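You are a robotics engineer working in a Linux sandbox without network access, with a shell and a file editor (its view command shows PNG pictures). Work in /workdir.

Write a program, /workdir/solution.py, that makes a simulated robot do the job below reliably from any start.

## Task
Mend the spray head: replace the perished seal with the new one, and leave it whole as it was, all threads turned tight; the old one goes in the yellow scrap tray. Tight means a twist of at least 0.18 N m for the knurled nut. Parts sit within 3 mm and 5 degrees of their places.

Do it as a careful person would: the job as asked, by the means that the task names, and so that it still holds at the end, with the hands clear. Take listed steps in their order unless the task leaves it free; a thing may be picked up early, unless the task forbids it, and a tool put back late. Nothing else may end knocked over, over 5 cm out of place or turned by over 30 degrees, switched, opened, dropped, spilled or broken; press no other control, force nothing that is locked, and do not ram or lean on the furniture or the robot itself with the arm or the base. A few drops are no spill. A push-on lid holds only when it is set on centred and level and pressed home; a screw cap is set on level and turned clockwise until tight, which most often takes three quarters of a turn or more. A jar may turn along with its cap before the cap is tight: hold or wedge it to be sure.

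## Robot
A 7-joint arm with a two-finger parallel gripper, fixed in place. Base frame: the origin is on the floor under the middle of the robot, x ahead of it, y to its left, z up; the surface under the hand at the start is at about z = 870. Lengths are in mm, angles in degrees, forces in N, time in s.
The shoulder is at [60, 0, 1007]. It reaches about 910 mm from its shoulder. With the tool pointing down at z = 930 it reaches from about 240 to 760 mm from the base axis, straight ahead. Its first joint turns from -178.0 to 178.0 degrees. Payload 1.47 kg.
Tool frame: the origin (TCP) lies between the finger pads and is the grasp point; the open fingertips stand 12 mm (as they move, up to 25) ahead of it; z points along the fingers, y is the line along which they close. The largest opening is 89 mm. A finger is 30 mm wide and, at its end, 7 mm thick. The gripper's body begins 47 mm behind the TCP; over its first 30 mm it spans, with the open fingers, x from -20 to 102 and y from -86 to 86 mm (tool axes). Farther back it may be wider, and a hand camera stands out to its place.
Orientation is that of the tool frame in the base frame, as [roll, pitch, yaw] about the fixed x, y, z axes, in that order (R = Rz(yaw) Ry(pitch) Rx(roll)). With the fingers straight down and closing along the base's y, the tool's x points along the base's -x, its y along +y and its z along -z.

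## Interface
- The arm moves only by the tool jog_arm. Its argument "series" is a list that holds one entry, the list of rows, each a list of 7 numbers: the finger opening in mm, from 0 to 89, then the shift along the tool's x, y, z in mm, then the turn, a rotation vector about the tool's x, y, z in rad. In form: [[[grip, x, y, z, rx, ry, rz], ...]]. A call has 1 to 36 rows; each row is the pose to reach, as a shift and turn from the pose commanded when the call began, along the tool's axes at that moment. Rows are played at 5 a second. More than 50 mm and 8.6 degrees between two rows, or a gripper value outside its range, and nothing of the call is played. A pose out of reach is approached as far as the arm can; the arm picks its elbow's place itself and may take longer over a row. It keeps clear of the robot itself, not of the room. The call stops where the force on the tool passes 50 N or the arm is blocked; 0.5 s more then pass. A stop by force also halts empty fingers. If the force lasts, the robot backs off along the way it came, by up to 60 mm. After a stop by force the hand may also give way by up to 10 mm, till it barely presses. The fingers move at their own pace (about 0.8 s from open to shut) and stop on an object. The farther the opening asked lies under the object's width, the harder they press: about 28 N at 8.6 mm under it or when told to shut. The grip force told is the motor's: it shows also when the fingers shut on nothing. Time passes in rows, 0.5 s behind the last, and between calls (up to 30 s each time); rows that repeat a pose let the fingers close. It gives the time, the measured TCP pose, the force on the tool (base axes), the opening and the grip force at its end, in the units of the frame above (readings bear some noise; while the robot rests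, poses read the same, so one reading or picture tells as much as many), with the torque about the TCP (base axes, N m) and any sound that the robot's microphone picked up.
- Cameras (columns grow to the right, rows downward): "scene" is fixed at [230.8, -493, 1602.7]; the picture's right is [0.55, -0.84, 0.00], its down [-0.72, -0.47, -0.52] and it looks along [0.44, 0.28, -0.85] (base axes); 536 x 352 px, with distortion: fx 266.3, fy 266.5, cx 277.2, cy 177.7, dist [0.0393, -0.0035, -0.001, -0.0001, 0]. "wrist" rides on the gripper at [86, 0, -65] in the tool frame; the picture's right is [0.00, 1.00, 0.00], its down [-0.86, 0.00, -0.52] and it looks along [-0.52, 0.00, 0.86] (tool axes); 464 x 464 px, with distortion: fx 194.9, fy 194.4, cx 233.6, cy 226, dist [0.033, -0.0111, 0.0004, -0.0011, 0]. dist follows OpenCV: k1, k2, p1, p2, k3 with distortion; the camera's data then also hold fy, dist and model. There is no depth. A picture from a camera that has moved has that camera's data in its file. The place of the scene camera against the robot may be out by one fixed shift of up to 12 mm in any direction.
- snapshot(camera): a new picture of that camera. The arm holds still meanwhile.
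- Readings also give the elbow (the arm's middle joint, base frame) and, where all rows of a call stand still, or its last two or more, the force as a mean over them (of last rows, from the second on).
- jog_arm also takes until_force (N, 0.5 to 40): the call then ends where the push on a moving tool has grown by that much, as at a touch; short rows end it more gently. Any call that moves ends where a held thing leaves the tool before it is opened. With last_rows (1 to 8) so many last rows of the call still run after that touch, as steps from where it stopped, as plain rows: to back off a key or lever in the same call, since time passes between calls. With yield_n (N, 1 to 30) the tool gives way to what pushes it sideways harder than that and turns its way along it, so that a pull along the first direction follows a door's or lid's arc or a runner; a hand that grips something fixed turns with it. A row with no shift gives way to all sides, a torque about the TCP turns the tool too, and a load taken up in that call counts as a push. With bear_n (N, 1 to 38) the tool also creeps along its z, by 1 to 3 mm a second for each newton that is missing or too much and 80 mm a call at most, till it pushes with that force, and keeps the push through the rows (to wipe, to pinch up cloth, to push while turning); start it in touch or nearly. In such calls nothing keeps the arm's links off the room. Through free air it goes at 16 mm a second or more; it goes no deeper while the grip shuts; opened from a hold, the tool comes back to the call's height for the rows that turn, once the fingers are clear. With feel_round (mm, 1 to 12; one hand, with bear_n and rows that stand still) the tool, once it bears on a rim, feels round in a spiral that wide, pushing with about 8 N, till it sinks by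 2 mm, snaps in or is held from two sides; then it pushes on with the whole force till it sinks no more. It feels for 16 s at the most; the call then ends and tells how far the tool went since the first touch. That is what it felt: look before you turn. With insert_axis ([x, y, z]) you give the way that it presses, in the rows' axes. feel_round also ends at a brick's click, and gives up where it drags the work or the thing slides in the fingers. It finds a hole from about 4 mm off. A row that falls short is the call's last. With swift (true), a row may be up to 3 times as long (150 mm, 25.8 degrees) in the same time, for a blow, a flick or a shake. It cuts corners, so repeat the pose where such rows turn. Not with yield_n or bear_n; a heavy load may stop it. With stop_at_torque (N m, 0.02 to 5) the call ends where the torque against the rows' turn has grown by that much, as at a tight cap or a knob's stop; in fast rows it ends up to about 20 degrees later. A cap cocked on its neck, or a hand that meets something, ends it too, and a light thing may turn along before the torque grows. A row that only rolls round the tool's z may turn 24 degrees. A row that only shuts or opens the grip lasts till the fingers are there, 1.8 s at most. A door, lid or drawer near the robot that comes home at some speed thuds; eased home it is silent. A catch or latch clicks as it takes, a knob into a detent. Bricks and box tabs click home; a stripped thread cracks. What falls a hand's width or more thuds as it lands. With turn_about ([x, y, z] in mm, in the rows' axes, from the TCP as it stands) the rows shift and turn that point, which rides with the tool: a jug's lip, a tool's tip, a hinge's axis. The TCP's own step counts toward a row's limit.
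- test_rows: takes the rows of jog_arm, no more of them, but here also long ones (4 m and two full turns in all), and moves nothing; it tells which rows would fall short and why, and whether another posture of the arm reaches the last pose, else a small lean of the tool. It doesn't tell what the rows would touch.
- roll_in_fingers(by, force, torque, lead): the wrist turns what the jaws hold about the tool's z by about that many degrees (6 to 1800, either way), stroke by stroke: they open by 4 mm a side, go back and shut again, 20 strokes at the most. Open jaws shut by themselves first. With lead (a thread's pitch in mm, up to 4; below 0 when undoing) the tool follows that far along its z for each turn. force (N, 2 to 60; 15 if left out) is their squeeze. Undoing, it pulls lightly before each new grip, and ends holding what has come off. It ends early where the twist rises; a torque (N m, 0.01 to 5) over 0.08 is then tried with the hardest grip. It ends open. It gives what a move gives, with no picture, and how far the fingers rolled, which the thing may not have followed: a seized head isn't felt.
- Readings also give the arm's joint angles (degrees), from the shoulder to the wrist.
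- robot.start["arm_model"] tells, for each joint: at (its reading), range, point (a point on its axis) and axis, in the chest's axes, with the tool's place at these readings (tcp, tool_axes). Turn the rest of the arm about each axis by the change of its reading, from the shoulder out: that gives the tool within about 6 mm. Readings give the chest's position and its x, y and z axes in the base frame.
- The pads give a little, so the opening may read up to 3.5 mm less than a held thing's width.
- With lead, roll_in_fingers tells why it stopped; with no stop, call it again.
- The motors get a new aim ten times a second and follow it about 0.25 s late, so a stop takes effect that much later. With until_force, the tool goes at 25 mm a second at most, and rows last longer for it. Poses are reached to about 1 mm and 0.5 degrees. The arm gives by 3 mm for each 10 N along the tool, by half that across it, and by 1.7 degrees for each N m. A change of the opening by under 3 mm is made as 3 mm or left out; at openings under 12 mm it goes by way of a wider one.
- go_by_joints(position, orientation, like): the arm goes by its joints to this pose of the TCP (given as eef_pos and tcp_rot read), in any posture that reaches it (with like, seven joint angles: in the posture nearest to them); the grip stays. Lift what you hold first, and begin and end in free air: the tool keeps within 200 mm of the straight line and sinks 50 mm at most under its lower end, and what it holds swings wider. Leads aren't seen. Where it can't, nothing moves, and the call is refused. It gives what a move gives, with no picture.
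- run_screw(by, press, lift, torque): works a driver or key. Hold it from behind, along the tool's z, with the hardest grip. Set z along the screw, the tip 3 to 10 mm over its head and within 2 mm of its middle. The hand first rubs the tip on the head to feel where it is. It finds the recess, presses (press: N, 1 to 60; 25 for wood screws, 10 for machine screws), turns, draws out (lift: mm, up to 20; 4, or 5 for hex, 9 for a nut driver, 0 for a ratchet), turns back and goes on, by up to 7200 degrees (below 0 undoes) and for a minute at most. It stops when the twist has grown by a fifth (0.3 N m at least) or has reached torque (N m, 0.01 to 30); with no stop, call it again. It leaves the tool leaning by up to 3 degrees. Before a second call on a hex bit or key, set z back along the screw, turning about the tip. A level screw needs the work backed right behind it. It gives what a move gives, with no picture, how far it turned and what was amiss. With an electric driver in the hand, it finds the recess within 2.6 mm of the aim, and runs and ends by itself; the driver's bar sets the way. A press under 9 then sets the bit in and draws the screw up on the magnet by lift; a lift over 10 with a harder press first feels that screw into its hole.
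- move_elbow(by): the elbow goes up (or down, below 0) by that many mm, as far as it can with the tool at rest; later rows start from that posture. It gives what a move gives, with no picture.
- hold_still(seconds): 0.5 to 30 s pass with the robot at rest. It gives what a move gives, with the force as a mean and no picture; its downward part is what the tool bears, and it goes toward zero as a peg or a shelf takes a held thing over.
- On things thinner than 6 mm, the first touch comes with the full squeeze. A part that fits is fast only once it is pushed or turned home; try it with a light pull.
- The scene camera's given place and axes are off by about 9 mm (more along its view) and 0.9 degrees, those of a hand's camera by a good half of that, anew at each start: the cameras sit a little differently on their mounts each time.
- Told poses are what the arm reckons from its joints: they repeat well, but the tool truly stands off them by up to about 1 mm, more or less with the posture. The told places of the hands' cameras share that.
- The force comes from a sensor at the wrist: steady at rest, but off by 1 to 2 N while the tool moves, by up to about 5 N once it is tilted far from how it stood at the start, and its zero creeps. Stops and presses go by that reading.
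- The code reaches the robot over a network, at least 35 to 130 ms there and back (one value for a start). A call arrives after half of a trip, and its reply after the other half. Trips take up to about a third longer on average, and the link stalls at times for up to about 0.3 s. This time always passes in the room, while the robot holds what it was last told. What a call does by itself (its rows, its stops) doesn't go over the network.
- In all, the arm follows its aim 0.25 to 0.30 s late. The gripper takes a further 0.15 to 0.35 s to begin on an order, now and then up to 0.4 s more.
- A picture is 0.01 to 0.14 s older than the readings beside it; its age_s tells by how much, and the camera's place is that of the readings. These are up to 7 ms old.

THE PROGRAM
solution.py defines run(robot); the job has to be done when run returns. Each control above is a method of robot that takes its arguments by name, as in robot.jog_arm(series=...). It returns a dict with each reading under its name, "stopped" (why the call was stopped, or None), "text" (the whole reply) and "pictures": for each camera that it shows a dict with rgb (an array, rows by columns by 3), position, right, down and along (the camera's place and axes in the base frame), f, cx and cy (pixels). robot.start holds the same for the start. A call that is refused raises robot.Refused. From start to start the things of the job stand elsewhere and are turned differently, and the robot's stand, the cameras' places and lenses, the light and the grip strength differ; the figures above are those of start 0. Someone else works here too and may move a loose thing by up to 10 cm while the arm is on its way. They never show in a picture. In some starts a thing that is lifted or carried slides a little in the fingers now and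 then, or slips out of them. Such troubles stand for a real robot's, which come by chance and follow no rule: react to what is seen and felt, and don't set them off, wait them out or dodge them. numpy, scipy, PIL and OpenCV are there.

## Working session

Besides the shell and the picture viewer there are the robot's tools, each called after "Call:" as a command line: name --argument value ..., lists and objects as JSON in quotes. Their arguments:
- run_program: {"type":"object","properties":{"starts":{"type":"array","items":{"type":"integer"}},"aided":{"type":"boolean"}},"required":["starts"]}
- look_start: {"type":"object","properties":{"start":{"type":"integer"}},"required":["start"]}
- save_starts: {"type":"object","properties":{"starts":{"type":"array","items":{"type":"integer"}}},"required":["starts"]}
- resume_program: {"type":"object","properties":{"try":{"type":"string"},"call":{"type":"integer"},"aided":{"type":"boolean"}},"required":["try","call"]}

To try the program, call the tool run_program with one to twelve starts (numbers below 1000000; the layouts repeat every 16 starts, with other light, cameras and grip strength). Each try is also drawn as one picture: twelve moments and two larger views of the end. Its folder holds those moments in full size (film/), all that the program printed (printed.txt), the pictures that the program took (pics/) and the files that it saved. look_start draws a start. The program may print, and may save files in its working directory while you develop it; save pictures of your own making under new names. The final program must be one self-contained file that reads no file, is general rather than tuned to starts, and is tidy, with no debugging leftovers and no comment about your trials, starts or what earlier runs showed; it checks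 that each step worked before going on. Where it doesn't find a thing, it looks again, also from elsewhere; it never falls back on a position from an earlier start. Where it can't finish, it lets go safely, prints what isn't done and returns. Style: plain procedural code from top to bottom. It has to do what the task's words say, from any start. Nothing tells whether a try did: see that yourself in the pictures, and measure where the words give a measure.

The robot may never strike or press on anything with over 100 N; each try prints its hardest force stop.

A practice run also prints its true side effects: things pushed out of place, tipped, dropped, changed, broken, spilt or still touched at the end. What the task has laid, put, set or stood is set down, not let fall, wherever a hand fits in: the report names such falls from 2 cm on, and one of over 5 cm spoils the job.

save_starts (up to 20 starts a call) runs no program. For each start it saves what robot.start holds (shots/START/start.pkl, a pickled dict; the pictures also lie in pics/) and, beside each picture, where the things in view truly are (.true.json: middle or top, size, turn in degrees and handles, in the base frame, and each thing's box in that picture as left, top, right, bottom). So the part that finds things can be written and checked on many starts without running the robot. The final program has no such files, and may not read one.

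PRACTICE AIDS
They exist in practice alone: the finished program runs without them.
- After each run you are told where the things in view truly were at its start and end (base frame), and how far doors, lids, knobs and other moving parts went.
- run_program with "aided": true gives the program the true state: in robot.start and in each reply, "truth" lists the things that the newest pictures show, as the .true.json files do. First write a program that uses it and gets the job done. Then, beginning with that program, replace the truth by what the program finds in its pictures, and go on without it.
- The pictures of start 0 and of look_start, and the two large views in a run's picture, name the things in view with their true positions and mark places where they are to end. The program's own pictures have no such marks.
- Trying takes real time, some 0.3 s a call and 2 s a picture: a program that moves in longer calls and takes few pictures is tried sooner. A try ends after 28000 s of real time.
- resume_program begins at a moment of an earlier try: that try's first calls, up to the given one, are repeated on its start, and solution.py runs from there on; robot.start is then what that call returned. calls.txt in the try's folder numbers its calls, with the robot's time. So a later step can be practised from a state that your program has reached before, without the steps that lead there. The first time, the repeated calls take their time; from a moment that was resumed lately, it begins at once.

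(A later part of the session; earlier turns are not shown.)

Call:
run_program --starts '[665615,229602,998409,220811,554414,141600,363615,585603,707205,919207,482412,604813]' --aided false

```text
start 665615: the program ran to its end; ended at 558 s after 304 calls; force stops 0; side effects: none; picture: runs/054_start665615/film.png
truly, at the start (base frame, mm): spray head middle [517.0, -193.0, 926.0], turned -131.0 degrees; new seal middle [461.0, -303.0, 891.0], turned -135.0 degrees; spray plate middle [517.0, -193.0, 950.0], turned -131.0 degrees; guard ring middle [517.0, -193.0, 955.0], turned -131.0 degrees; knurled nut middle [517.0, -193.0, 968.0], turned -131.0 degrees; yellow scrap tray top [382.0, -332.0, 882.0], turned -135.0 degrees; peeler hose tail drawer middle [587.0, -431.0, 1200.0], slid to 0.0 (shut 0.0, open 135.0); sink hose tail drawer middle [587.0, -431.0, 1285.0], slid to 0.0 (shut 0.0, open 135.0); urn control knob drawer middle [587.0, -431.0, 1115.0], slid to -0.0 (shut 0.0, open 135.0); peeler table foot drawer middle [460.0, -559.0, 1200.0], slid to 0.0 (shut 0.0, open 135.0); sink table foot drawer middle [460.0, -559.0, 1285.0], slid to 0.0 (shut 0.0, open 135.0); scrap tray middle [382.0, -332.0, 887.0], turned -135.0 degrees; urn plug fuse drawer middle [460.0, -559.0, 1115.0], slid to 0.0 (shut 0.0, open 135.0); steel parts dish middle [212.0, -354.0, 891.0], turned -135.0 degrees; laundry control knob drawer middle [587.0, -431.0, 1030.0], slid to 0.0 (shut 0.0, open 135.0); repair board middle [499.0, -216.0, 882.0], turned -135.0 degrees
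truly, at the end (base frame, mm): spray head middle [517.0, -191.0, 926.0], turned -131.0 degrees; spray plate middle [517.0, -192.0, 950.0], turned -139.0 degrees; guard ring middle [517.0, -191.0, 955.0], turned -139.0 degrees; knurled nut middle [517.0, -191.0, 968.0], turned -77.0 degrees; perished seal middle [381.0, -332.0, 886.0], turned 158.0 degrees; yellow scrap tray top [382.0, -332.0, 882.0], turned -135.0 degrees; repair board middle [498.0, -215.0, 882.0], turned -135.0 degrees; scrap tray middle [382.0, -332.0, 887.0], turned -135.0 degrees; laundry plug fuse drawer middle [714.0, -304.0, 1030.0], slid to -0.0 (shut 0.0, open 135.0); urn lid knob drawer middle [714.0, -304.0, 1115.0], slid to 0.0 (shut 0.0, open 135.0); laundry control knob drawer middle [587.0, -431.0, 1030.0], slid to 0.0 (shut 0.0, open 135.0); urn control knob drawer middle [587.0, -431.0, 1115.0], slid to -0.0 (shut 0.0, open 135.0); peeler control knob drawer middle [714.0, -304.0, 1200.0], slid to 0.0 (shut 0.0, open 135.0); steel parts dish middle [212.0, -354.0, 891.0], turned -135.0 degrees; peeler hose tail drawer middle [587.0, -431.0, 1200.0], slid to 0.0 (shut 0.0, open 135.0); sink sealing ring drawer middle [714.0, -304.0, 1285.0], slid to -0.0 (shut 0.0, open 135.0)
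truly, parts that move: peeler hose tail drawer slides from 0 (shut) to 135 (open) mm: 0 at the start, 0 to 0 on the way, 0 at the end; sink hose tail drawer slides from 0 (shut) to 135 (open) mm: 0 at the start, 0 to 0 on the way, 0 at the end; urn control knob drawer slides from 0 (shut) to 135 (open) mm: -0 at the start, -0 to -0 on the way, -0 at the end; peeler table foot drawer slides from 0 (shut) to 135 (open) mm: 0 at the start, 0 to 0 on the way, 0 at the end; sink table foot drawer slides from 0 (shut) to 135 (open) mm: 0 at the start, 0 to 0 on the way, 0 at the end; urn plug fuse drawer slides from 0 (shut) to 135 (open) mm: 0 at the start, 0 to 0 on the way, 0 at the end; laundry control knob drawer slides from 0 (shut) to 135 (open) mm: 0 at the start, 0 to 0 on the way, 0 at the end; peeler control knob drawer slides from 0 (shut) to 135 (open) mm: 0 at the start, 0 to 0 on the way, 0 at the end
The spray head is mended.

start 229602: the program ran to its end; ended at 543 s after 310 calls; force stops 0; side effects: none; picture: runs/054_start229602/film.png
truly, at the start (base frame, mm): spray head middle [563.0, 16.0, 926.0], turned -91.0 degrees; new seal middle [590.0, -88.0, 891.0], turned -90.0 degrees; spray plate middle [563.0, 16.0, 950.0], turned -91.0 degrees; guard ring middle [563.0, 16.0, 955.0], turned -91.0 degrees; knurled nut middle [563.0, 16.0, 968.0], turned -91.0 degrees; yellow scrap tray top [555.0, -165.0, 882.0], turned -90.0 degrees; peeler control knob drawer middle [770.0, 90.0, 1200.0], slid to 0.0 (shut 0.0, open 135.0); urn lid knob drawer middle [770.0, 90.0, 1115.0], slid to 0.0 (shut 0.0, open 135.0); sink sealing ring drawer middle [770.0, 90.0, 1285.0], slid to -0.0 (shut 0.0, open 135.0); repair board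 middle [555.0, 0.0, 882.0], turned -90.0 degrees; laundry plug fuse drawer middle [770.0, 90.0, 1030.0], slid to -0.0 (shut 0.0, open 135.0); peeler hose tail drawer middle [770.0, -90.0, 1200.0], slid to 0.0 (shut 0.0, open 135.0); peeler plug fuse drawer middle [770.0, 270.0, 1200.0], slid to -0.0 (shut 0.0, open 135.0); urn control knob drawer middle [770.0, -90.0, 1115.0], slid to -0.0 (shut 0.0, open 135.0); urn sealing ring drawer middle [770.0, 270.0, 1115.0], slid to 0.0 (shut 0.0, open 135.0); sink hose tail drawer middle [770.0, -90.0, 1285.0], slid to 0.0 (shut 0.0, open 135.0)
truly, at the end (base frame, mm): spray head middle [563.0, 18.0, 926.0], turned -91.0 degrees; spray plate middle [564.0, 18.0, 950.0], turned -99.0 degrees; guard ring middle [564.0, 17.0, 955.0], turned -96.0 degrees; knurled nut middle [563.0, 18.0, 968.0], turned -45.0 degrees; perished seal middle [555.0, -164.0, 886.0], turned -150.0 degrees; yellow scrap tray top [555.0, -165.0, 882.0], turned -90.0 degrees; repair board middle [555.0, 0.0, 882.0], turned -90.0 degrees; scrap tray middle [555.0, -165.0, 887.0], turned -90.0 degrees; laundry plug fuse drawer middle [770.0, 90.0, 1030.0], slid to -0.0 (shut 0.0, open 135.0); urn lid knob drawer middle [770.0, 90.0, 1115.0], slid to 0.0 (shut 0.0, open 135.0); laundry control knob drawer middle [770.0, -90.0, 1030.0], slid to 0.0 (shut 0.0, open 135.0); urn control knob drawer middle [770.0, -90.0, 1115.0], slid to -0.0 (shut 0.0, open 135.0); peeler control knob drawer middle [770.0, 90.0, 1200.0], slid to 0.0 (shut 0.0, open 135.0); steel parts dish middle [450.0, -300.0, 891.0], turned -90.0 degrees; peeler hose tail drawer middle [770.0, -90.0, 1200.0], slid to 0.0 (shut 0.0, open 135.0); sink sealing ring drawer middle [770.0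, 90.0, 1285.0], slid to -0.0 (shut 0.0, open 135.0)
truly, parts that move: peeler control knob drawer slides from 0 (shut) to 135 (open) mm: 0 at the start, 0 to 0 on the way, 0 at the end; urn lid knob drawer slides from 0 (shut) to 135 (open) mm: 0 at the start, 0 to 0 on the way, 0 at the end; sink sealing ring drawer slides from 0 (shut) to 135 (open) mm: -0 at the start, -0 to -0 on the way, -0 at the end; laundry plug fuse drawer slides from 0 (shut) to 135 (open) mm: -0 at the start, -0 to -0 on the way, -0 at the end; peeler hose tail drawer slides from 0 (shut) to 135 (open) mm: 0 at the start, 0 to 0 on the way, 0 at the end; peeler plug fuse drawer slides from 0 (shut) to 135 (open) mm: -0 at the start, -0 to -0 on the way, -0 at the end; urn control knob drawer slides from 0 (shut) to 135 (open) mm: -0 at the start, -0 to -0 on the way, -0 at the end; urn sealing ring drawer slides from 0 (shut) to 135 (open) mm: 0 at the start, 0 to 0 on the way, 0 at the end
The spray head is mended.

start 998409: the program ran to its end; ended at 540 s after 307 calls; force stops 0; side effects: none; picture: runs/054_start998409/film.png
truly, at the start (base frame, mm): spray head middle [617.0, -90.0, 926.0], turned -131.0 degrees; new seal middle [567.0, -197.0, 891.0], turned -135.0 degrees; spray plate middle [617.0, -90.0, 950.0], turned -131.0 degrees; guard ring middle [617.0, -90.0, 955.0], turned -131.0 degrees; knurled nut middle [617.0, -90.0, 968.0], turned -131.0 degrees; yellow scrap tray top [496.0, -154.0, 882.0], turned 148.0 degrees; scrap tray middle [496.0, -154.0, 887.0], turned 148.0 degrees; steel parts dish middle [318.0, -247.0, 891.0], turned -135.0 degrees; repair board middle [605.0, -110.0, 882.0], turned -135.0 degrees; urn control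 knob drawer middle [693.0, -325.0, 1115.0], slid to -0.0 (shut 0.0, open 135.0); peeler hose tail drawer middle [693.0, -325.0, 1200.0], slid to 0.0 (shut 0.0, open 135.0); laundry control knob drawer middle [693.0, -325.0, 1030.0], slid to 0.0 (shut 0.0, open 135.0); urn plug fuse drawer middle [566.0, -453.0, 1115.0], slid to 0.0 (shut 0.0, open 135.0); peeler table foot drawer middle [566.0, -453.0, 1200.0], slid to 0.0 (shut 0.0, open 135.0); sink hose tail drawer middle [693.0, -325.0, 1285.0], slid to 0.0 (shut 0.0, open 135.0); laundry table foot drawer middle [566.0, -453.0, 1030.0], slid to 0.0 (shut 0.0, open 135.0)
truly, at the end (base frame, mm): spray head middle [617.0, -91.0, 926.0], turned -132.0 degrees; spray plate middle [617.0, -91.0, 950.0], turned -139.0 degrees; guard ring middle [617.0, -91.0, 955.0], turned -138.0 degrees; knurled nut middle [617.0, -91.0, 968.0], turned 43.0 degrees; perished seal middle [498.0, -156.0, 886.0], turned -134.0 degrees; yellow scrap tray top [497.0, -155.0, 882.0], turned 148.0 degrees; repair board middle [605.0, -110.0, 882.0], turned -135.0 degrees; scrap tray middle [497.0, -155.0, 887.0], turned 148.0 degrees; laundry plug fuse drawer middle [820.0, -198.0, 1030.0], slid to -0.0 (shut 0.0, open 135.0); urn lid knob drawer middle [820.0, -198.0, 1115.0], slid to 0.0 (shut 0.0, open 135.0); laundry control knob drawer middle [693.0, -325.0, 1030.0], slid to 0.0 (shut 0.0, open 135.0); urn control knob drawer middle [693.0, -325.0, 1115.0], slid to -0.0 (shut 0.0, open 135.0); peeler control knob drawer middle [820.0, -198.0, 1200.0], slid to 0.0 (shut 0.0, open 135.0); steel parts dish middle [318.0, -247.0, 891.0], turned -135.0 degrees; peeler hose tail drawer middle [693.0, -325.0, 1200.0], slid to 0.0 (shut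 0.0, open 135.0); sink sealing ring drawer middle [820.0, -198.0, 1285.0], slid to -0.0 (shut 0.0, open 135.0)
truly, parts that move: urn control knob drawer slides from 0 (shut) to 135 (open) mm: -0 at the start, -0 to -0 on the way, -0 at the end; peeler hose tail drawer slides from 0 (shut) to 135 (open) mm: 0 at the start, 0 to 0 on the way, 0 at the end; laundry control knob drawer slides from 0 (shut) to 135 (open) mm: 0 at the start, 0 to 0 on the way, 0 at the end; urn plug fuse drawer slides from 0 (shut) to 135 (open) mm: 0 at the start, 0 to 0 on the way, 0 at the end; peeler table foot drawer slides from 0 (shut) to 135 (open) mm: 0 at the start, 0 to 0 on the way, 0 at the end; sink hose tail drawer slides from 0 (shut) to 135 (open) mm: 0 at the start, 0 to 0 on the way, 0 at the end; laundry table foot drawer slides from 0 (shut) to 135 (open) mm: 0 at the start, 0 to 0 on the way, 0 at the end; sink table foot drawer slides from 0 (shut) to 135 (open) mm: 0 at the start, 0 to 0 on the way, 0 at the end
The spray head is mended.

start 220811: the program ran to its end; ended at 568 s after 346 calls; force stops 0; side effects: none; picture: runs/054_start220811/film.png
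truly, at the start (base frame, mm): spray head middle [555.0, 65.0, 926.0], turned -107.0 degrees; new seal middle [590.0, -88.0, 891.0], turned -90.0 degrees; spray plate middle [555.0, 65.0, 950.0], turned -107.0 degrees; guard ring middle [555.0, 65.0, 955.0], turned -107.0 degrees; knurled nut middle [555.0, 65.0, 968.0], turned -107.0 degrees; yellow scrap tray top [555.0, -165.0, 882.0], turned -90.0 degrees; spray head leaflet middle [449.0, 438.0, 1003.0], turned -98.0 degrees; repair board middle [555.0, 0.0, 882.0], turned -90.0 degrees
truly, at the end (base frame, mm): spray head middle [554.0, 61.0, 926.0], turned -107.0 degrees; spray plate middle [554.0, 61.0, 950.0], turned -114.0 degrees; guard ring middle [553.0, 61.0, 955.0], turned -114.0 degrees; knurled nut middle [554.0, 61.0, 968.0], turned -61.0 degrees; perished seal middle [554.0, -171.0, 886.0], turned -170.0 degrees; yellow scrap tray top [555.0, -167.0, 882.0], turned -90.0 degrees; repair board middle [554.0, -2.0, 882.0], turned -90.0 degrees; scrap tray middle [555.0, -167.0, 887.0], turned -90.0 degrees; laundry plug fuse drawer middle [770.0, 90.0, 1030.0], slid to -0.0 (shut 0.0, open 135.0); urn lid knob drawer middle [770.0, 90.0, 1115.0], slid to 0.0 (shut 0.0, open 135.0); peeler control knob drawer middle [770.0, 90.0, 1200.0], slid to 0.0 (shut 0.0, open 135.0); laundry control knob drawer middle [770.0, -90.0, 1030.0], slid to 0.0 (shut 0.0, open 135.0); urn control knob drawer middle [770.0, -90.0, 1115.0], slid to -0.0 (shut 0.0, open 135.0); peeler hose tail drawer middle [770.0, -90.0, 1200.0], slid to 0.0 (shut 0.0, open 135.0); laundry sealing ring drawer middle [770.0, 270.0, 1030.0], slid to 0.0 (shut 0.0, open 135.0); urn sealing ring drawer middle [770.0, 270.0, 1115.0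], slid to 0.0 (shut 0.0, open 135.0)
truly, parts that move: peeler control knob drawer slides from 0 (shut) to 135 (open) mm: 0 at the start, 0 to 0 on the way, 0 at the end; urn lid knob drawer slides from 0 (shut) to 135 (open) mm: 0 at the start, 0 to 0 on the way, 0 at the end; peeler hose tail drawer slides from 0 (shut) to 135 (open) mm: 0 at the start, 0 to 0 on the way, 0 at the end; urn control knob drawer slides from 0 (shut) to 135 (open) mm: -0 at the start, -0 to -0 on the way, -0 at the end; sink sealing ring drawer slides from 0 (shut) to 135 (open) mm: -0 at the start, -0 to -0 on the way, -0 at the end; laundry plug fuse drawer slides from 0 (shut) to 135 (open) mm: -0 at the start, -0 to -0 on the way, -0 at the end; sink hose tail drawer slides from 0 (shut) to 135 (open) mm: 0 at the start, 0 to 0 on the way, 0 at the end; laundry control knob drawer slides from 0 (shut) to 135 (open) mm: 0 at the start, 0 to 0 on the way, 0 at the end
The spray head is mended.

start 554414: the program ran to its end; ended at 688 s after 389 calls; force stops 0; side effects: none; picture: runs/054_start554414/film.png
truly, at the start (base frame, mm): spray head middle [644.0, -16.0, 926.0], turned -134.0 degrees; new seal middle [532.0, -161.0, 891.0], turned -135.0 degrees; spray plate middle [644.0, -16.0, 950.0], turned -134.0 degrees; guard ring middle [644.0, -16.0, 955.0], turned -134.0 degrees; knurled nut middle [644.0, -16.0, 968.0], turned -134.0 degrees; yellow scrap tray top [502.0, -66.0, 882.0], turned 128.0 degrees; peeler hose tail drawer middle [658.0, -290.0, 1200.0], slid to 0.0 (shut 0.0, open 135.0); sink hose tail drawer middle [658.0, -290.0, 1285.0], slid to 0.0 (shut 0.0, open 135.0); urn control knob drawer middle [658.0, -290.0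, 1115.0], slid to -0.0 (shut 0.0, open 135.0); scrap tray middle [502.0, -66.0, 887.0], turned 128.0 degrees; peeler table foot drawer middle [530.0, -417.0, 1200.0], slid to 0.0 (shut 0.0, open 135.0); sink table foot drawer middle [530.0, -417.0, 1285.0], slid to 0.0 (shut 0.0, open 135.0); urn plug fuse drawer middle [530.0, -417.0, 1115.0], slid to 0.0 (shut 0.0, open 135.0); steel parts dish middle [283.0, -212.0, 891.0], turned -135.0 degrees; laundry control knob drawer middle [658.0, -290.0, 1030.0], slid to 0.0 (shut 0.0, open 135.0); repair board middle [569.0, -74.0, 882.0], turned -135.0 degrees
truly, at the end (base frame, mm): spray head middle [647.0, -15.0, 926.0], turned -135.0 degrees; spray plate middle [647.0, -15.0, 950.0], turned -153.0 degrees; guard ring middle [647.0, -15.0, 955.0], turned -137.0 degrees; knurled nut middle [647.0, -15.0, 968.0], turned -98.0 degrees; perished seal middle [505.0, -66.0, 886.0], turned -137.0 degrees; yellow scrap tray top [503.0, -66.0, 882.0], turned 128.0 degrees; scrap tray middle [503.0, -66.0, 887.0], turned 128.0 degrees; repair board middle [570.0, -74.0, 882.0], turned -135.0 degrees; laundry plug fuse drawer middle [785.0, -163.0, 1030.0], slid to -0.0 (shut 0.0, open 135.0); urn lid knob drawer middle [785.0, -163.0, 1115.0], slid to 0.0 (shut 0.0, open 135.0); peeler control knob drawer middle [785.0, -163.0, 1200.0], slid to 0.0 (shut 0.0, open 135.0); spray head leaflet middle [819.0, 283.0, 1003.0], turned -140.0 degrees; laundry sealing ring drawer middle [912.0, -35.0, 1030.0], slid to 0.0 (shut 0.0, open 135.0); urn sealing ring drawer middle [912.0, -35.0, 1115.0], slid to 0.0 (shut 0.0, open 135.0); laundry control knob drawer middle [658.0, -290.0, 1030.0], slid to 0.0 (shut 0.0, open 135.0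); urn control knob drawer middle [658.0, -290.0, 1115.0], slid to -0.0 (shut 0.0, open 135.0)
truly, parts that move: peeler hose tail drawer slides from 0 (shut) to 135 (open) mm: 0 at the start, 0 to 0 on the way, 0 at the end; sink hose tail drawer slides from 0 (shut) to 135 (open) mm: 0 at the start, 0 to 0 on the way, 0 at the end; urn control knob drawer slides from 0 (shut) to 135 (open) mm: -0 at the start, -0 to -0 on the way, -0 at the end; peeler table foot drawer slides from 0 (shut) to 135 (open) mm: 0 at the start, 0 to 0 on the way, 0 at the end; sink table foot drawer slides from 0 (shut) to 135 (open) mm: 0 at the start, 0 to 0 on the way, 0 at the end; urn plug fuse drawer slides from 0 (shut) to 135 (open) mm: 0 at the start, 0 to 0 on the way, 0 at the end; laundry control knob drawer slides from 0 (shut) to 135 (open) mm: 0 at the start, 0 to 0 on the way, 0 at the end; laundry table foot drawer slides from 0 (shut) to 135 (open) mm: 0 at the start, 0 to 0 on the way, 0 at the end
the disc is not seen where it was; trying again
The spray head is mended.

start 141600: the program ran to its end; ended at 1160 s after 581 calls; force stops 0; side effects: none; picture: runs/054_start141600/film.png
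truly, at the start (base frame, mm): spray head middle [678.0, -150.0, 926.0], turned -137.0 degrees; new seal middle [610.0, -247.0, 891.0], turned -137.0 degrees; spray plate middle [678.0, -150.0, 950.0], turned -137.0 degrees; guard ring middle [678.0, -150.0, 955.0], turned -137.0 degrees; knurled nut middle [678.0, -150.0, 968.0], turned -137.0 degrees; yellow scrap tray top [528.0, -180.0, 882.0], turned 89.0 degrees; plug fuse middle [542.0, -429.0, 1120.0], turned 97.0 degrees; plug fuse middle [508.0, -459.0, 1120.0], turned 110.0 degrees; peeler table foot drawer middle [566.0, -453.0, 1200.0], slid to 0.0 (shut 0.0, open 135.0); steel parts dish middle [318.0, -247.0, 891.0], turned -135.0 degrees; sink table foot drawer middle [566.0, -453.0, 1285.0], slid to 0.0 (shut 0.0, open 135.0); urn plug fuse drawer middle [566.0, -453.0, 1115.0], slid to 0.0 (shut 0.0, open 135.0); peeler hose tail drawer middle [693.0, -325.0, 1200.0], slid to 0.0 (shut 0.0, open 135.0); sink hose tail drawer middle [693.0, -325.0, 1285.0], slid to 0.0 (shut 0.0, open 135.0); scrap tray middle [528.0, -180.0, 887.0], turned 89.0 degrees; urn control knob drawer middle [693.0, -325.0, 1115.0], slid to -0.0 (shut 0.0, open 135.0)
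truly, at the end (base frame, mm): spray head middle [679.0, -150.0, 926.0], turned -138.0 degrees; spray plate middle [679.0, -149.0, 950.0], turned -141.0 degrees; guard ring middle [679.0, -149.0, 955.0], turned 151.0 degrees; knurled nut middle [679.0, -150.0, 968.0], turned -131.0 degrees; perished seal middle [529.0, -180.0, 886.0], turned -177.0 degrees; yellow scrap tray top [529.0, -180.0, 882.0], turned 89.0 degrees; repair board middle [651.0, -161.0, 882.0], turned -137.0 degrees; scrap tray middle [529.0, -180.0, 887.0], turned 89.0 degrees; laundry plug fuse drawer middle [820.0, -198.0, 1030.0], slid to -0.0 (shut 0.0, open 135.0); urn lid knob drawer middle [820.0, -198.0, 1115.0], slid to -0.0 (shut 0.0, open 135.0); laundry control knob drawer middle [693.0, -325.0, 1030.0], slid to 0.0 (shut 0.0, open 135.0); urn control knob drawer middle [693.0, -325.0, 1115.0], slid to -0.0 (shut 0.0, open 135.0); peeler control knob drawer middle [820.0, -198.0, 1200.0], slid to 0.0 (shut 0.0, open 135.0); sink sealing ring drawer middle [820.0, -198.0, 1285.0], slid to -0.0 (shut 0.0, open 135.0); laundry sealing ring drawer middle [948.0, -71.0, 1030.0], slid to 0.0 (shut 0.0, open 135.0); urn sealing ring drawer middle [948.0, -71.0, 1115.0], slid to 0.0 (shut 0.0, open 135.0)
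truly, parts that move: peeler table foot drawer slides from 0 (shut) to 135 (open) mm: 0 at the start, 0 to 0 on the way, 0 at the end; sink table foot drawer slides from 0 (shut) to 135 (open) mm: 0 at the start, 0 to 0 on the way, 0 at the end; urn plug fuse drawer slides from 0 (shut) to 135 (open) mm: 0 at the start, 0 to 0 on the way, 0 at the end; peeler hose tail drawer slides from 0 (shut) to 135 (open) mm: 0 at the start, 0 to 0 on the way, 0 at the end; sink hose tail drawer slides from 0 (shut) to 135 (open) mm: 0 at the start, 0 to 0 on the way, 0 at the end; urn control knob drawer slides from 0 (shut) to 135 (open) mm: -0 at the start, -0 to -0 on the way, -0 at the end; laundry table foot drawer slides from 0 (shut) to 135 (open) mm: 0 at the start, 0 to 0 on the way, 0 at the end; peeler tap washer drawer slides from 0 (shut) to 135 (open) mm: 0 at the start, 0 to 0 on the way, 0 at the end
the new seal does not go on; trying again
the ring is not seen where it was; trying again
the ring lies too cramped for its usual grip; trying again
The spray head is mended.

start 363615: the program ran to its end; ended at 539 s after 300 calls; force stops 0; side effects: none; picture: runs/054_start363615/film.png
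truly, at the start (base frame, mm): spray head middle [517.0, -193.0, 926.0], turned -131.0 degrees; new seal middle [461.0, -303.0, 891.0], turned -135.0 degrees; spray plate middle [517.0, -193.0, 950.0], turned -131.0 degrees; guard ring middle [517.0, -193.0, 955.0], turned -131.0 degrees; knurled nut middle [517.0, -193.0, 968.0], turned -131.0 degrees; yellow scrap tray top [382.0, -332.0, 882.0], turned -135.0 degrees; spray head leaflet middle [762.0, 128.0, 1003.0], turned -138.0 degrees; repair board middle [499.0, -216.0, 882.0], turned -135.0 degrees
truly, at the end (base frame, mm): spray head middle [515.0, -194.0, 926.0], turned -131.0 degrees; spray plate middle [516.0, -195.0, 950.0], turned -138.0 degrees; guard ring middle [516.0, -196.0, 955.0], turned -141.0 degrees; knurled nut middle [515.0, -194.0, 968.0], turned -70.0 degrees; perished seal middle [379.0, -334.0, 886.0], turned 158.0 degrees; yellow scrap tray top [381.0, -333.0, 882.0], turned -135.0 degrees; repair board middle [498.0, -216.0, 882.0], turned -135.0 degrees; scrap tray middle [381.0, -333.0, 887.0], turned -135.0 degrees; laundry plug fuse drawer middle [714.0, -304.0, 1030.0], slid to -0.0 (shut 0.0, open 135.0); urn lid knob drawer middle [714.0, -304.0, 1115.0], slid to 0.0 (shut 0.0, open 135.0); laundry control knob drawer middle [587.0, -431.0, 1030.0], slid to 0.0 (shut 0.0, open 135.0); urn control knob drawer middle [587.0, -431.0, 1115.0], slid to -0.0 (shut 0.0, open 135.0); peeler control knob drawer middle [714.0, -304.0, 1200.0], slid to 0.0 (shut 0.0, open 135.0); steel parts dish middle [212.0, -354.0, 891.0], turned -135.0 degrees; peeler hose tail drawer middle [587.0, -431.0, 1200.0], slid to 0.0 (shut 0.0, open 135.0); sink sealing ring drawer middle [714.0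, -304.0, 1285.0], slid to -0.0 (shut 0.0, open 135.0)
truly, parts that move: peeler hose tail drawer slides from 0 (shut) to 135 (open) mm: 0 at the start, 0 to 0 on the way, 0 at the end; urn control knob drawer slides from 0 (shut) to 135 (open) mm: -0 at the start, -0 to -0 on the way, -0 at the end; sink hose tail drawer slides from 0 (shut) to 135 (open) mm: 0 at the start, 0 to 0 on the way, 0 at the end; peeler control knob drawer slides from 0 (shut) to 135 (open) mm: 0 at the start, 0 to 0 on the way, 0 at the end; urn lid knob drawer slides from 0 (shut) to 135 (open) mm: 0 at the start, 0 to 0 on the way, 0 at the end; laundry control knob drawer slides from 0 (shut) to 135 (open) mm: 0 at the start, 0 to 0 on the way, 0 at the end; peeler table foot drawer slides from 0 (shut) to 135 (open) mm: 0 at the start, 0 to 0 on the way, 0 at the end; urn plug fuse drawer slides from 0 (shut) to 135 (open) mm: 0 at the start, 0 to 0 on the way, 0 at the end
The spray head is mended.

start 585603: the program ran to its end; ended at 530 s after 293 calls; force stops 0; side effects: none; picture: runs/054_start585603/film.png
truly, at the start (base frame, mm): spray head middle [510.0, -359.0, 926.0], turned -141.0 degrees; new seal middle [426.0, -479.0, 891.0], turned -135.0 degrees; spray plate middle [510.0, -359.0, 950.0], turned -141.0 degrees; guard ring middle [510.0, -359.0, 955.0], turned -141.0 degrees; knurled nut middle [510.0, -359.0, 968.0], turned -141.0 degrees; spray head leaflet middle [749.0, -62.0, 1003.0], turned -126.0 degrees
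truly, at the end (base frame, mm): spray head middle [509.0, -358.0, 926.0], turned -141.0 degrees; spray plate middle [510.0, -358.0, 950.0], turned -148.0 degrees; guard ring middle [510.0, -358.0, 955.0], turned -148.0 degrees; knurled nut middle [509.0, -358.0, 968.0], turned -80.0 degrees; perished seal middle [347.0, -507.0, 886.0], turned -90.0 degrees; yellow scrap tray top [346.0, -509.0, 882.0], turned -135.0 degrees; repair board middle [463.0, -392.0, 882.0], turned -135.0 degrees; scrap tray middle [346.0, -509.0, 887.0], turned -135.0 degrees; laundry plug fuse drawer middle [679.0, -481.0, 1030.0], slid to -0.0 (shut 0.0, open 135.0); urn lid knob drawer middle [679.0, -481.0, 1115.0], slid to 0.0 (shut 0.0, open 135.0); peeler control knob drawer middle [679.0, -481.0, 1200.0], slid to 0.0 (shut 0.0, open 135.0); laundry control knob drawer middle [552.0, -608.0, 1030.0], slid to 0.0 (shut 0.0, open 135.0); urn control knob drawer middle [552.0, -608.0, 1115.0], slid to -0.0 (shut 0.0, open 135.0); peeler hose tail drawer middle [552.0, -608.0, 1200.0], slid to 0.0 (shut 0.0, open 135.0); laundry sealing ring drawer middle [806.0, -354.0, 1030.0], slid to 0.0 (shut 0.0, open 135.0); urn sealing ring drawer middle [806.0, -354.0, 1115.0], slid to 0.0 (shut 0.0, open 135.0)
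truly, parts that move: laundry plug fuse drawer slides from 0 (shut) to 135 (open) mm: -0 at the start, -0 to -0 on the way, -0 at the end; urn lid knob drawer slides from 0 (shut) to 135 (open) mm: 0 at the start, 0 to 0 on the way, 0 at the end; laundry control knob drawer slides from 0 (shut) to 135 (open) mm: 0 at the start, 0 to 0 on the way, 0 at the end; peeler control knob drawer slides from 0 (shut) to 135 (open) mm: 0 at the start, 0 to 0 on the way, 0 at the end; urn control knob drawer slides from 0 (shut) to 135 (open) mm: -0 at the start, -0 to -0 on the way, -0 at the end; laundry sealing ring drawer slides from 0 (shut) to 135 (open) mm: 0 at the start, 0 to 0 on the way, 0 at the end; peeler hose tail drawer slides from 0 (shut) to 135 (open) mm: 0 at the start, 0 to 0 on the way, 0 at the end; urn sealing ring drawer slides from 0 (shut) to 135 (open) mm: 0 at the start, 0 to 0 on the way, 0 at the end
The spray head is mended.

start 707205: the program ran to its end; ended at 573 s after 264 calls; force stops 0; side effects: none; picture: runs/054_start707205/film.png
truly, at the start (base frame, mm): spray head middle [432.0, -441.0, 926.0], turned -133.0 degrees; new seal middle [355.0, -550.0, 891.0], turned -135.0 degrees; spray plate middle [432.0, -441.0, 950.0], turned -133.0 degrees; guard ring middle [432.0, -441.0, 955.0], turned -133.0 degrees; knurled nut middle [433.0, -441.0, 968.0], turned -133.0 degrees; yellow scrap tray top [276.0, -580.0, 882.0], turned -135.0 degrees; steel parts dish middle [106.0, -601.0, 891.0], turned -135.0 degrees
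truly, at the end (base frame, mm): spray head middle [433.0, -441.0, 926.0], turned -133.0 degrees; swirl disc middle [434.0, -441.0, 952.0], turned -130.0 degrees; spray plate middle [41.0, -188.0, 70.0], turned 149.0 degrees; guard ring middle [259.0, -371.0, 879.0], turned -145.0 degrees; knurled nut middle [316.0, -315.0, 878.0], turned -7.0 degrees; perished seal middle [276.0, -579.0, 886.0], turned -79.0 degrees; yellow scrap tray top [276.0, -580.0, 882.0], turned -135.0 degrees; steel parts dish middle [106.0, -601.0, 891.0], turned -135.0 degrees; scrap tray middle [276.0, -580.0, 887.0], turned -135.0 degrees; repair board middle [393.0, -463.0, 882.0], turned -135.0 degrees
truly, parts that move: peeler control knob drawer slides from 0 (shut) to 135 (open) mm: 0 at the start, 0 to 0 on the way, 0 at the end; laundry plug fuse drawer slides from 0 (shut) to 135 (open) mm: -0 at the start, -0 to -0 on the way, -0 at the end; urn lid knob drawer slides from 0 (shut) to 135 (open) mm: 0 at the start, 0 to 0 on the way, 0 at the end; laundry control knob drawer slides from 0 (shut) to 135 (open) mm: 0 at the start, 0 to 0 on the way, 0 at the end; urn control knob drawer slides from 0 (shut) to 135 (open) mm: -0 at the start, -0 to -0 on the way, -0 at the end; laundry sealing ring drawer slides from 0 (shut) to 135 (open) mm: 0 at the start, 0 to 0 on the way, 0 at the end; peeler hose tail drawer slides from 0 (shut) to 135 (open) mm: 0 at the start, 0 to 0 on the way, 0 at the end; urn sealing ring drawer slides from 0 (shut) to 135 (open) mm: 0 at the start, 0 to 0 on the way, 0 at the end
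the plate slipped out of the fingers; trying again
Stopped: the plate is lost. Not done: fit the plate, fit the ring, fit the nut, tighten the nut.

start 919207: the program ran to its end; ended at 613 s after 359 calls; force stops 0; side effects: none; picture: runs/054_start919207/film.png
truly, at the start (base frame, mm): spray head middle [675.0, -250.0, 926.0], turned -125.0 degrees; new seal middle [602.0, -373.0, 891.0], turned -135.0 degrees; spray plate middle [675.0, -250.0, 950.0], turned -125.0 degrees; guard ring middle [675.0, -250.0, 955.0], turned -125.0 degrees; knurled nut middle [675.0, -250.0, 968.0], turned -125.0 degrees; yellow scrap tray top [521.0, -305.0, 882.0], turned -112.0 degrees
truly, at the end (base frame, mm): spray head middle [673.0, -250.0, 926.0], turned -125.0 degrees; spray plate middle [673.0, -250.0, 950.0], turned -131.0 degrees; guard ring middle [673.0, -249.0, 955.0], turned -107.0 degrees; knurled nut middle [673.0, -250.0, 968.0], turned -69.0 degrees; perished seal middle [519.0, -307.0, 886.0], turned -171.0 degrees; yellow scrap tray top [520.0, -305.0, 882.0], turned -112.0 degrees; repair board middle [639.0, -286.0, 882.0], turned -135.0 degrees; scrap tray middle [520.0, -305.0, 887.0], turned -112.0 degrees; laundry plug fuse drawer middle [856.0, -375.0, 1030.0], slid to -0.0 (shut 0.0, open 135.0); urn lid knob drawer middle [856.0, -375.0, 1115.0], slid to 0.0 (shut 0.0, open 135.0); laundry control knob drawer middle [728.0, -502.0, 1030.0], slid to 0.0 (shut 0.0, open 135.0); peeler control knob drawer middle [856.0, -375.0, 1200.0], slid to 0.0 (shut 0.0, open 135.0); urn control knob drawer middle [728.0, -502.0, 1115.0], slid to -0.0 (shut 0.0, open 135.0); peeler hose tail drawer middle [728.0, -502.0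, 1200.0], slid to 0.0 (shut 0.0, open 135.0); steel parts dish middle [354.0, -424.0, 891.0], turned -135.0 degrees; laundry sealing ring drawer middle [983.0, -248.0, 1030.0], slid to 0.0 (shut 0.0, open 135.0)
truly, parts that move: laundry plug fuse drawer slides from 0 (shut) to 135 (open) mm: -0 at the start, -0 to -0 on the way, -0 at the end; urn lid knob drawer slides from 0 (shut) to 135 (open) mm: 0 at the start, 0 to 0 on the way, 0 at the end; laundry control knob drawer slides from 0 (shut) to 135 (open) mm: 0 at the start, 0 to 0 on the way, 0 at the end; urn control knob drawer slides from 0 (shut) to 135 (open) mm: -0 at the start, -0 to -0 on the way, -0 at the end; peeler control knob drawer slides from 0 (shut) to 135 (open) mm: 0 at the start, 0 to 0 on the way, 0 at the end; peeler hose tail drawer slides from 0 (shut) to 135 (open) mm: 0 at the start, 0 to 0 on the way, 0 at the end; laundry sealing ring drawer slides from 0 (shut) to 135 (open) mm: 0 at the start, 0 to 0 on the way, 0 at the end; urn sealing ring drawer slides from 0 (shut) to 135 (open) mm: 0 at the start, 0 to 0 on the way, 0 at the end
the ring is not seen where it was; trying again
the nut does not go on; trying again
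The spray head is mended.

start 482412: the program ran to its end; ended at 607 s after 318 calls; force stops 0; side effects: none; picture: runs/054_start482412/film.png
truly, at the start (base frame, mm): spray head middle [657.0, -130.0, 926.0], turned -136.0 degrees; new seal middle [602.0, -232.0, 891.0], turned -135.0 degrees; spray plate middle [657.0, -130.0, 950.0], turned -136.0 degrees; guard ring middle [657.0, -130.0, 955.0], turned -136.0 degrees; knurled nut middle [657.0, -130.0, 968.0], turned -136.0 degrees; yellow scrap tray top [621.0, -307.0, 879.0], turned 136.0 degrees; steel parts dish middle [354.0, -283.0, 891.0], turned -135.0 degrees; peeler tap washer drawer middle [474.0, -615.0, 1200.0], slid to 0.0 (shut 0.0, open 135.0); urn tap aerator drawer middle [474.0, -615.0, 1115.0], slid to 0.0 (shut 0.0, open 135.0); peeler table foot drawer middle [601.0, -488.0, 1200.0], slid to 0.0 (shut 0.0, open 135.0); sink control knob drawer middle [474.0, -615.0, 1285.0], slid to -0.0 (shut 0.0, open 135.0); urn plug fuse drawer middle [601.0, -488.0, 1115.0], slid to 0.0 (shut 0.0, open 135.0); sink table foot drawer middle [601.0, -488.0, 1285.0], slid to 0.0 (shut 0.0, open 135.0); lamp starter middle [460.0, -616.0, 1028.0], turned 100.0 degrees; laundry lamp starter drawer middle [474.0, -615.0, 1030.0], slid to 0.0 (shut 0.0, open 135.0); laundry table foot drawer middle [601.0, -488.0, 1030.0], slid to 0.0 (shut 0.0, open 135.0)
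truly, at the end (base frame, mm): spray head middle [656.0, -130.0, 926.0], turned -137.0 degrees; spray plate middle [656.0, -130.0, 950.0], turned -145.0 degrees; guard ring middle [656.0, -129.0, 955.0], turned -145.0 degrees; knurled nut middle [656.0, -130.0, 968.0], turned -87.0 degrees; perished seal middle [624.0, -311.0, 882.0], turned -127.0 degrees; yellow scrap tray top [621.0, -307.0, 879.0], turned 135.0 degrees; repair board middle [640.0, -145.0, 882.0], turned -135.0 degrees; scrap tray middle [622.0, -308.0, 884.0], turned 135.0 degrees; laundry plug fuse drawer middle [856.0, -233.0, 1030.0], slid to -0.0 (shut 0.0, open 135.0); urn lid knob drawer middle [856.0, -233.0, 1115.0], slid to 0.0 (shut 0.0, open 135.0); laundry control knob drawer middle [728.0, -361.0, 1030.0], slid to 0.0 (shut 0.0, open 135.0); peeler control knob drawer middle [856.0, -233.0, 1200.0], slid to 0.0 (shut 0.0, open 135.0); steel parts dish middle [354.0, -283.0, 891.0], turned -135.0 degrees; peeler hose tail drawer middle [728.0, -361.0, 1200.0], slid to 0.0 (shut 0.0, open 135.0); sink sealing ring drawer middle [856.0, -233.0, 1285.0], slid to -0.0 (shut 0.0, open 135.0); laundry sealing ring drawer middle [983.0, -106.0, 1030.0], slid to 0.0 (shut 0.0, open 135.0)
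truly, parts that move: peeler tap washer drawer slides from 0 (shut) to 135 (open) mm: 0 at the start, 0 to 0 on the way, 0 at the end; urn tap aerator drawer slides from 0 (shut) to 135 (open) mm: 0 at the start, 0 to 0 on the way, 0 at the end; peeler table foot drawer slides from 0 (shut) to 135 (open) mm: 0 at the start, 0 to 0 on the way, 0 at the end; sink control knob drawer slides from 0 (shut) to 135 (open) mm: -0 at the start, -0 to -0 on the way, -0 at the end; urn plug fuse drawer slides from 0 (shut) to 135 (open) mm: 0 at the start, 0 to 0 on the way, 0 at the end; sink table foot drawer slides from 0 (shut) to 135 (open) mm: 0 at the start, 0 to 0 on the way, 0 at the end; laundry lamp starter drawer slides from 0 (shut) to 135 (open) mm: 0 at the start, 0 to 0 on the way, 0 at the end; laundry table foot drawer slides from 0 (shut) to 135 (open) mm: 0 at the start, 0 to 0 on the way, 0 at the end
the disc slipped out of the fingers; trying again
The spray head is mended.

start 604813: the program ran to its end; ended at 542 s after 301 calls; force stops 0; side effects: none; picture: runs/054_start604813/film.png
truly, at the start (base frame, mm): spray head middle [638.0, -234.0, 926.0], turned -128.0 degrees; new seal middle [567.0, -338.0, 891.0], turned -135.0 degrees; spray plate middle [638.0, -234.0, 950.0], turned -128.0 degrees; guard ring middle [638.0, -234.0, 955.0], turned -128.0 degrees; knurled nut middle [638.0, -234.0, 968.0], turned -128.0 degrees; yellow scrap tray top [488.0, -368.0, 882.0], turned -135.0 degrees; repair board middle [605.0, -251.0, 882.0], turned -135.0 degrees; scrap tray middle [488.0, -368.0, 887.0], turned -135.0 degrees; steel parts dish middle [318.0, -389.0, 891.0], turned -135.0 degrees
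truly, at the end (base frame, mm): spray head middle [640.0, -234.0, 926.0], turned -128.0 degrees; spray plate middle [639.0, -234.0, 950.0], turned -136.0 degrees; guard ring middle [639.0, -234.0, 955.0], turned -136.0 degrees; knurled nut middle [640.0, -234.0, 968.0], turned -76.0 degrees; perished seal middle [488.0, -369.0, 886.0], turned 161.0 degrees; yellow scrap tray top [488.0, -368.0, 882.0], turned -135.0 degrees; repair board middle [605.0, -251.0, 882.0], turned -135.0 degrees; scrap tray middle [488.0, -368.0, 887.0], turned -135.0 degrees; laundry plug fuse drawer middle [820.0, -339.0, 1030.0], slid to -0.0 (shut 0.0, open 135.0); urn lid knob drawer middle [820.0, -339.0, 1115.0], slid to 0.0 (shut 0.0, open 135.0); laundry control knob drawer middle [693.0, -467.0, 1030.0], slid to 0.0 (shut 0.0, open 135.0); urn control knob drawer middle [693.0, -467.0, 1115.0], slid to -0.0 (shut 0.0, open 135.0); peeler control knob drawer middle [820.0, -339.0, 1200.0], slid to 0.0 (shut 0.0, open 135.0); peeler hose tail drawer middle [693.0, -467.0, 1200.0], slid to 0.0 (shut 0.0, open 135.0); steel parts dish middle [318.0, -389.0, 891.0], turned -135.0 degrees; sink sealing ring drawer middle [820.0, -339.0, 1285.0], slid to -0.0 (shut 0.0, open 135.0)
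truly, parts that move: laundry plug fuse drawer slides from 0 (shut) to 135 (open) mm: -0 at the start, -0 to -0 on the way, -0 at the end; urn lid knob drawer slides from 0 (shut) to 135 (open) mm: 0 at the start, 0 to 0 on the way, 0 at the end; laundry control knob drawer slides from 0 (shut) to 135 (open) mm: 0 at the start, 0 to 0 on the way, 0 at the end; urn control knob drawer slides from 0 (shut) to 135 (open) mm: -0 at the start, -0 to -0 on the way, -0 at the end; peeler control knob drawer slides from 0 (shut) to 135 (open) mm: 0 at the start, 0 to 0 on the way, 0 at the end; peeler hose tail drawer slides from 0 (shut) to 135 (open) mm: 0 at the start, 0 to 0 on the way, 0 at the end; laundry sealing ring drawer slides from 0 (shut) to 135 (open) mm: 0 at the start, 0 to 0 on the way, 0 at the end; urn sealing ring drawer slides from 0 (shut) to 135 (open) mm: 0 at the start, 0 to 0 on the way, 0 at the end
The spray head is mended.
```

```bash
cd /workdir; ls runs/054_start707205 runs/054_start707205/pics | head -100; tail -45 runs/054_start707205/calls.txt | cut -c1-260
```

```text
runs/054_start707205:
calls.txt
film
film.png
pics
printed.txt
solution.py

runs/054_start707205/pics:
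000_scene.json
000_scene.png
000_wrist.json
000_wrist.png
005_wrist.json
005_wrist.png
008_wrist.json
008_wrist.png
013_wrist.json
013_wrist.png
018_wrist.json
018_wrist.png
022_wrist.json
022_wrist.png
024_wrist.json
024_wrist.png
028_wrist.json
028_wrist.png
030_wrist.json
030_wrist.png
033_wrist.json
033_wrist.png
035_wrist.json
035_wrist.png
044_wrist.json
044_wrist.png
048_wrist.json
048_wrist.png
111_wrist.json
111_wrist.png
122_wrist.json
122_wrist.png
125_wrist.json
125_wrist.png
136_wrist.json
136_wrist.png
140_wrist.json
140_wrist.png
151_wrist.json
151_wrist.png
154_wrist.json
154_wrist.png
165_wrist.json
165_wrist.png
170_wrist.json
170_wrist.png
176_wrist.json
176_wrist.png
178_wrist.json
178_wrist.png
185_wrist.json
185_wrist.png
187_wrist.json
187_wrist.png
195_wrist.json
195_wrist.png
203_wrist.json
203_wrist.png
207_wrist.json
207_wrist.png
214_wrist.json
214_wrist.png
223_wrist.json
223_wrist.png
226_wrist.json
226_wrist.png
233_wrist.json
233_wrist.png
235_wrist.json
235_wrist.png
237_wrist.json
237_wrist.png
240_wrist.json
240_wrist.png
242_wrist.json
242_wrist.png
244_wrist.json
244_wrist.png
246_wrist.json
246_wrist.png
248_wrist.json
248_wrist.png
250_wrist.json
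250_wrist.png
252_wrist.json
252_wrist.png
255_wrist.json
255_wrist.png
257_wrist.json
257_wrist.png
260_wrist.json
220 419.9 s snapshot
221 421.2 s jog_arm
222 421.3 s snapshot
223 425.1 s jog_arm
224 425.2 s snapshot
225 426.5 s jog_arm
226 426.5 s snapshot
227 432.1 s jog_arm
228 432.2 s snapshot
229 448.8 s jog_arm
230 448.8 s snapshot
231 466.4 s jog_arm
232 466.4 s snapshot
233 468.5 s jog_arm
234 468.5 s snapshot
235 472.7 s jog_arm
236 472.8 s snapshot
237 489.9 s jog_arm
238 489.9 s snapshot
239 492.0 s jog_arm
240 492.1 s snapshot
241 496.9 s jog_arm
242 496.9 s snapshot
243 498.2 s jog_arm
244 498.2 s snapshot
245 504.4 s jog_arm
246 504.5 s snapshot
247 520.7 s jog_arm
248 520.8 s snapshot
249 535.1 s jog_arm
250 535.2 s snapshot
251 537.3 s jog_arm
252 537.3 s snapshot
253 541.1 s jog_arm
254 541.2 s snapshot
255 557.4 s jog_arm
256 557.4 s snapshot
257 558.7 s jog_arm
258 558.7 s snapshot
259 564.3 s jog_arm
260 564.4 s snapshot
261 566.4 s jog_arm
262 566.5 s snapshot
263 570.3 s jog_arm
264 572.5 s jog_arm
```

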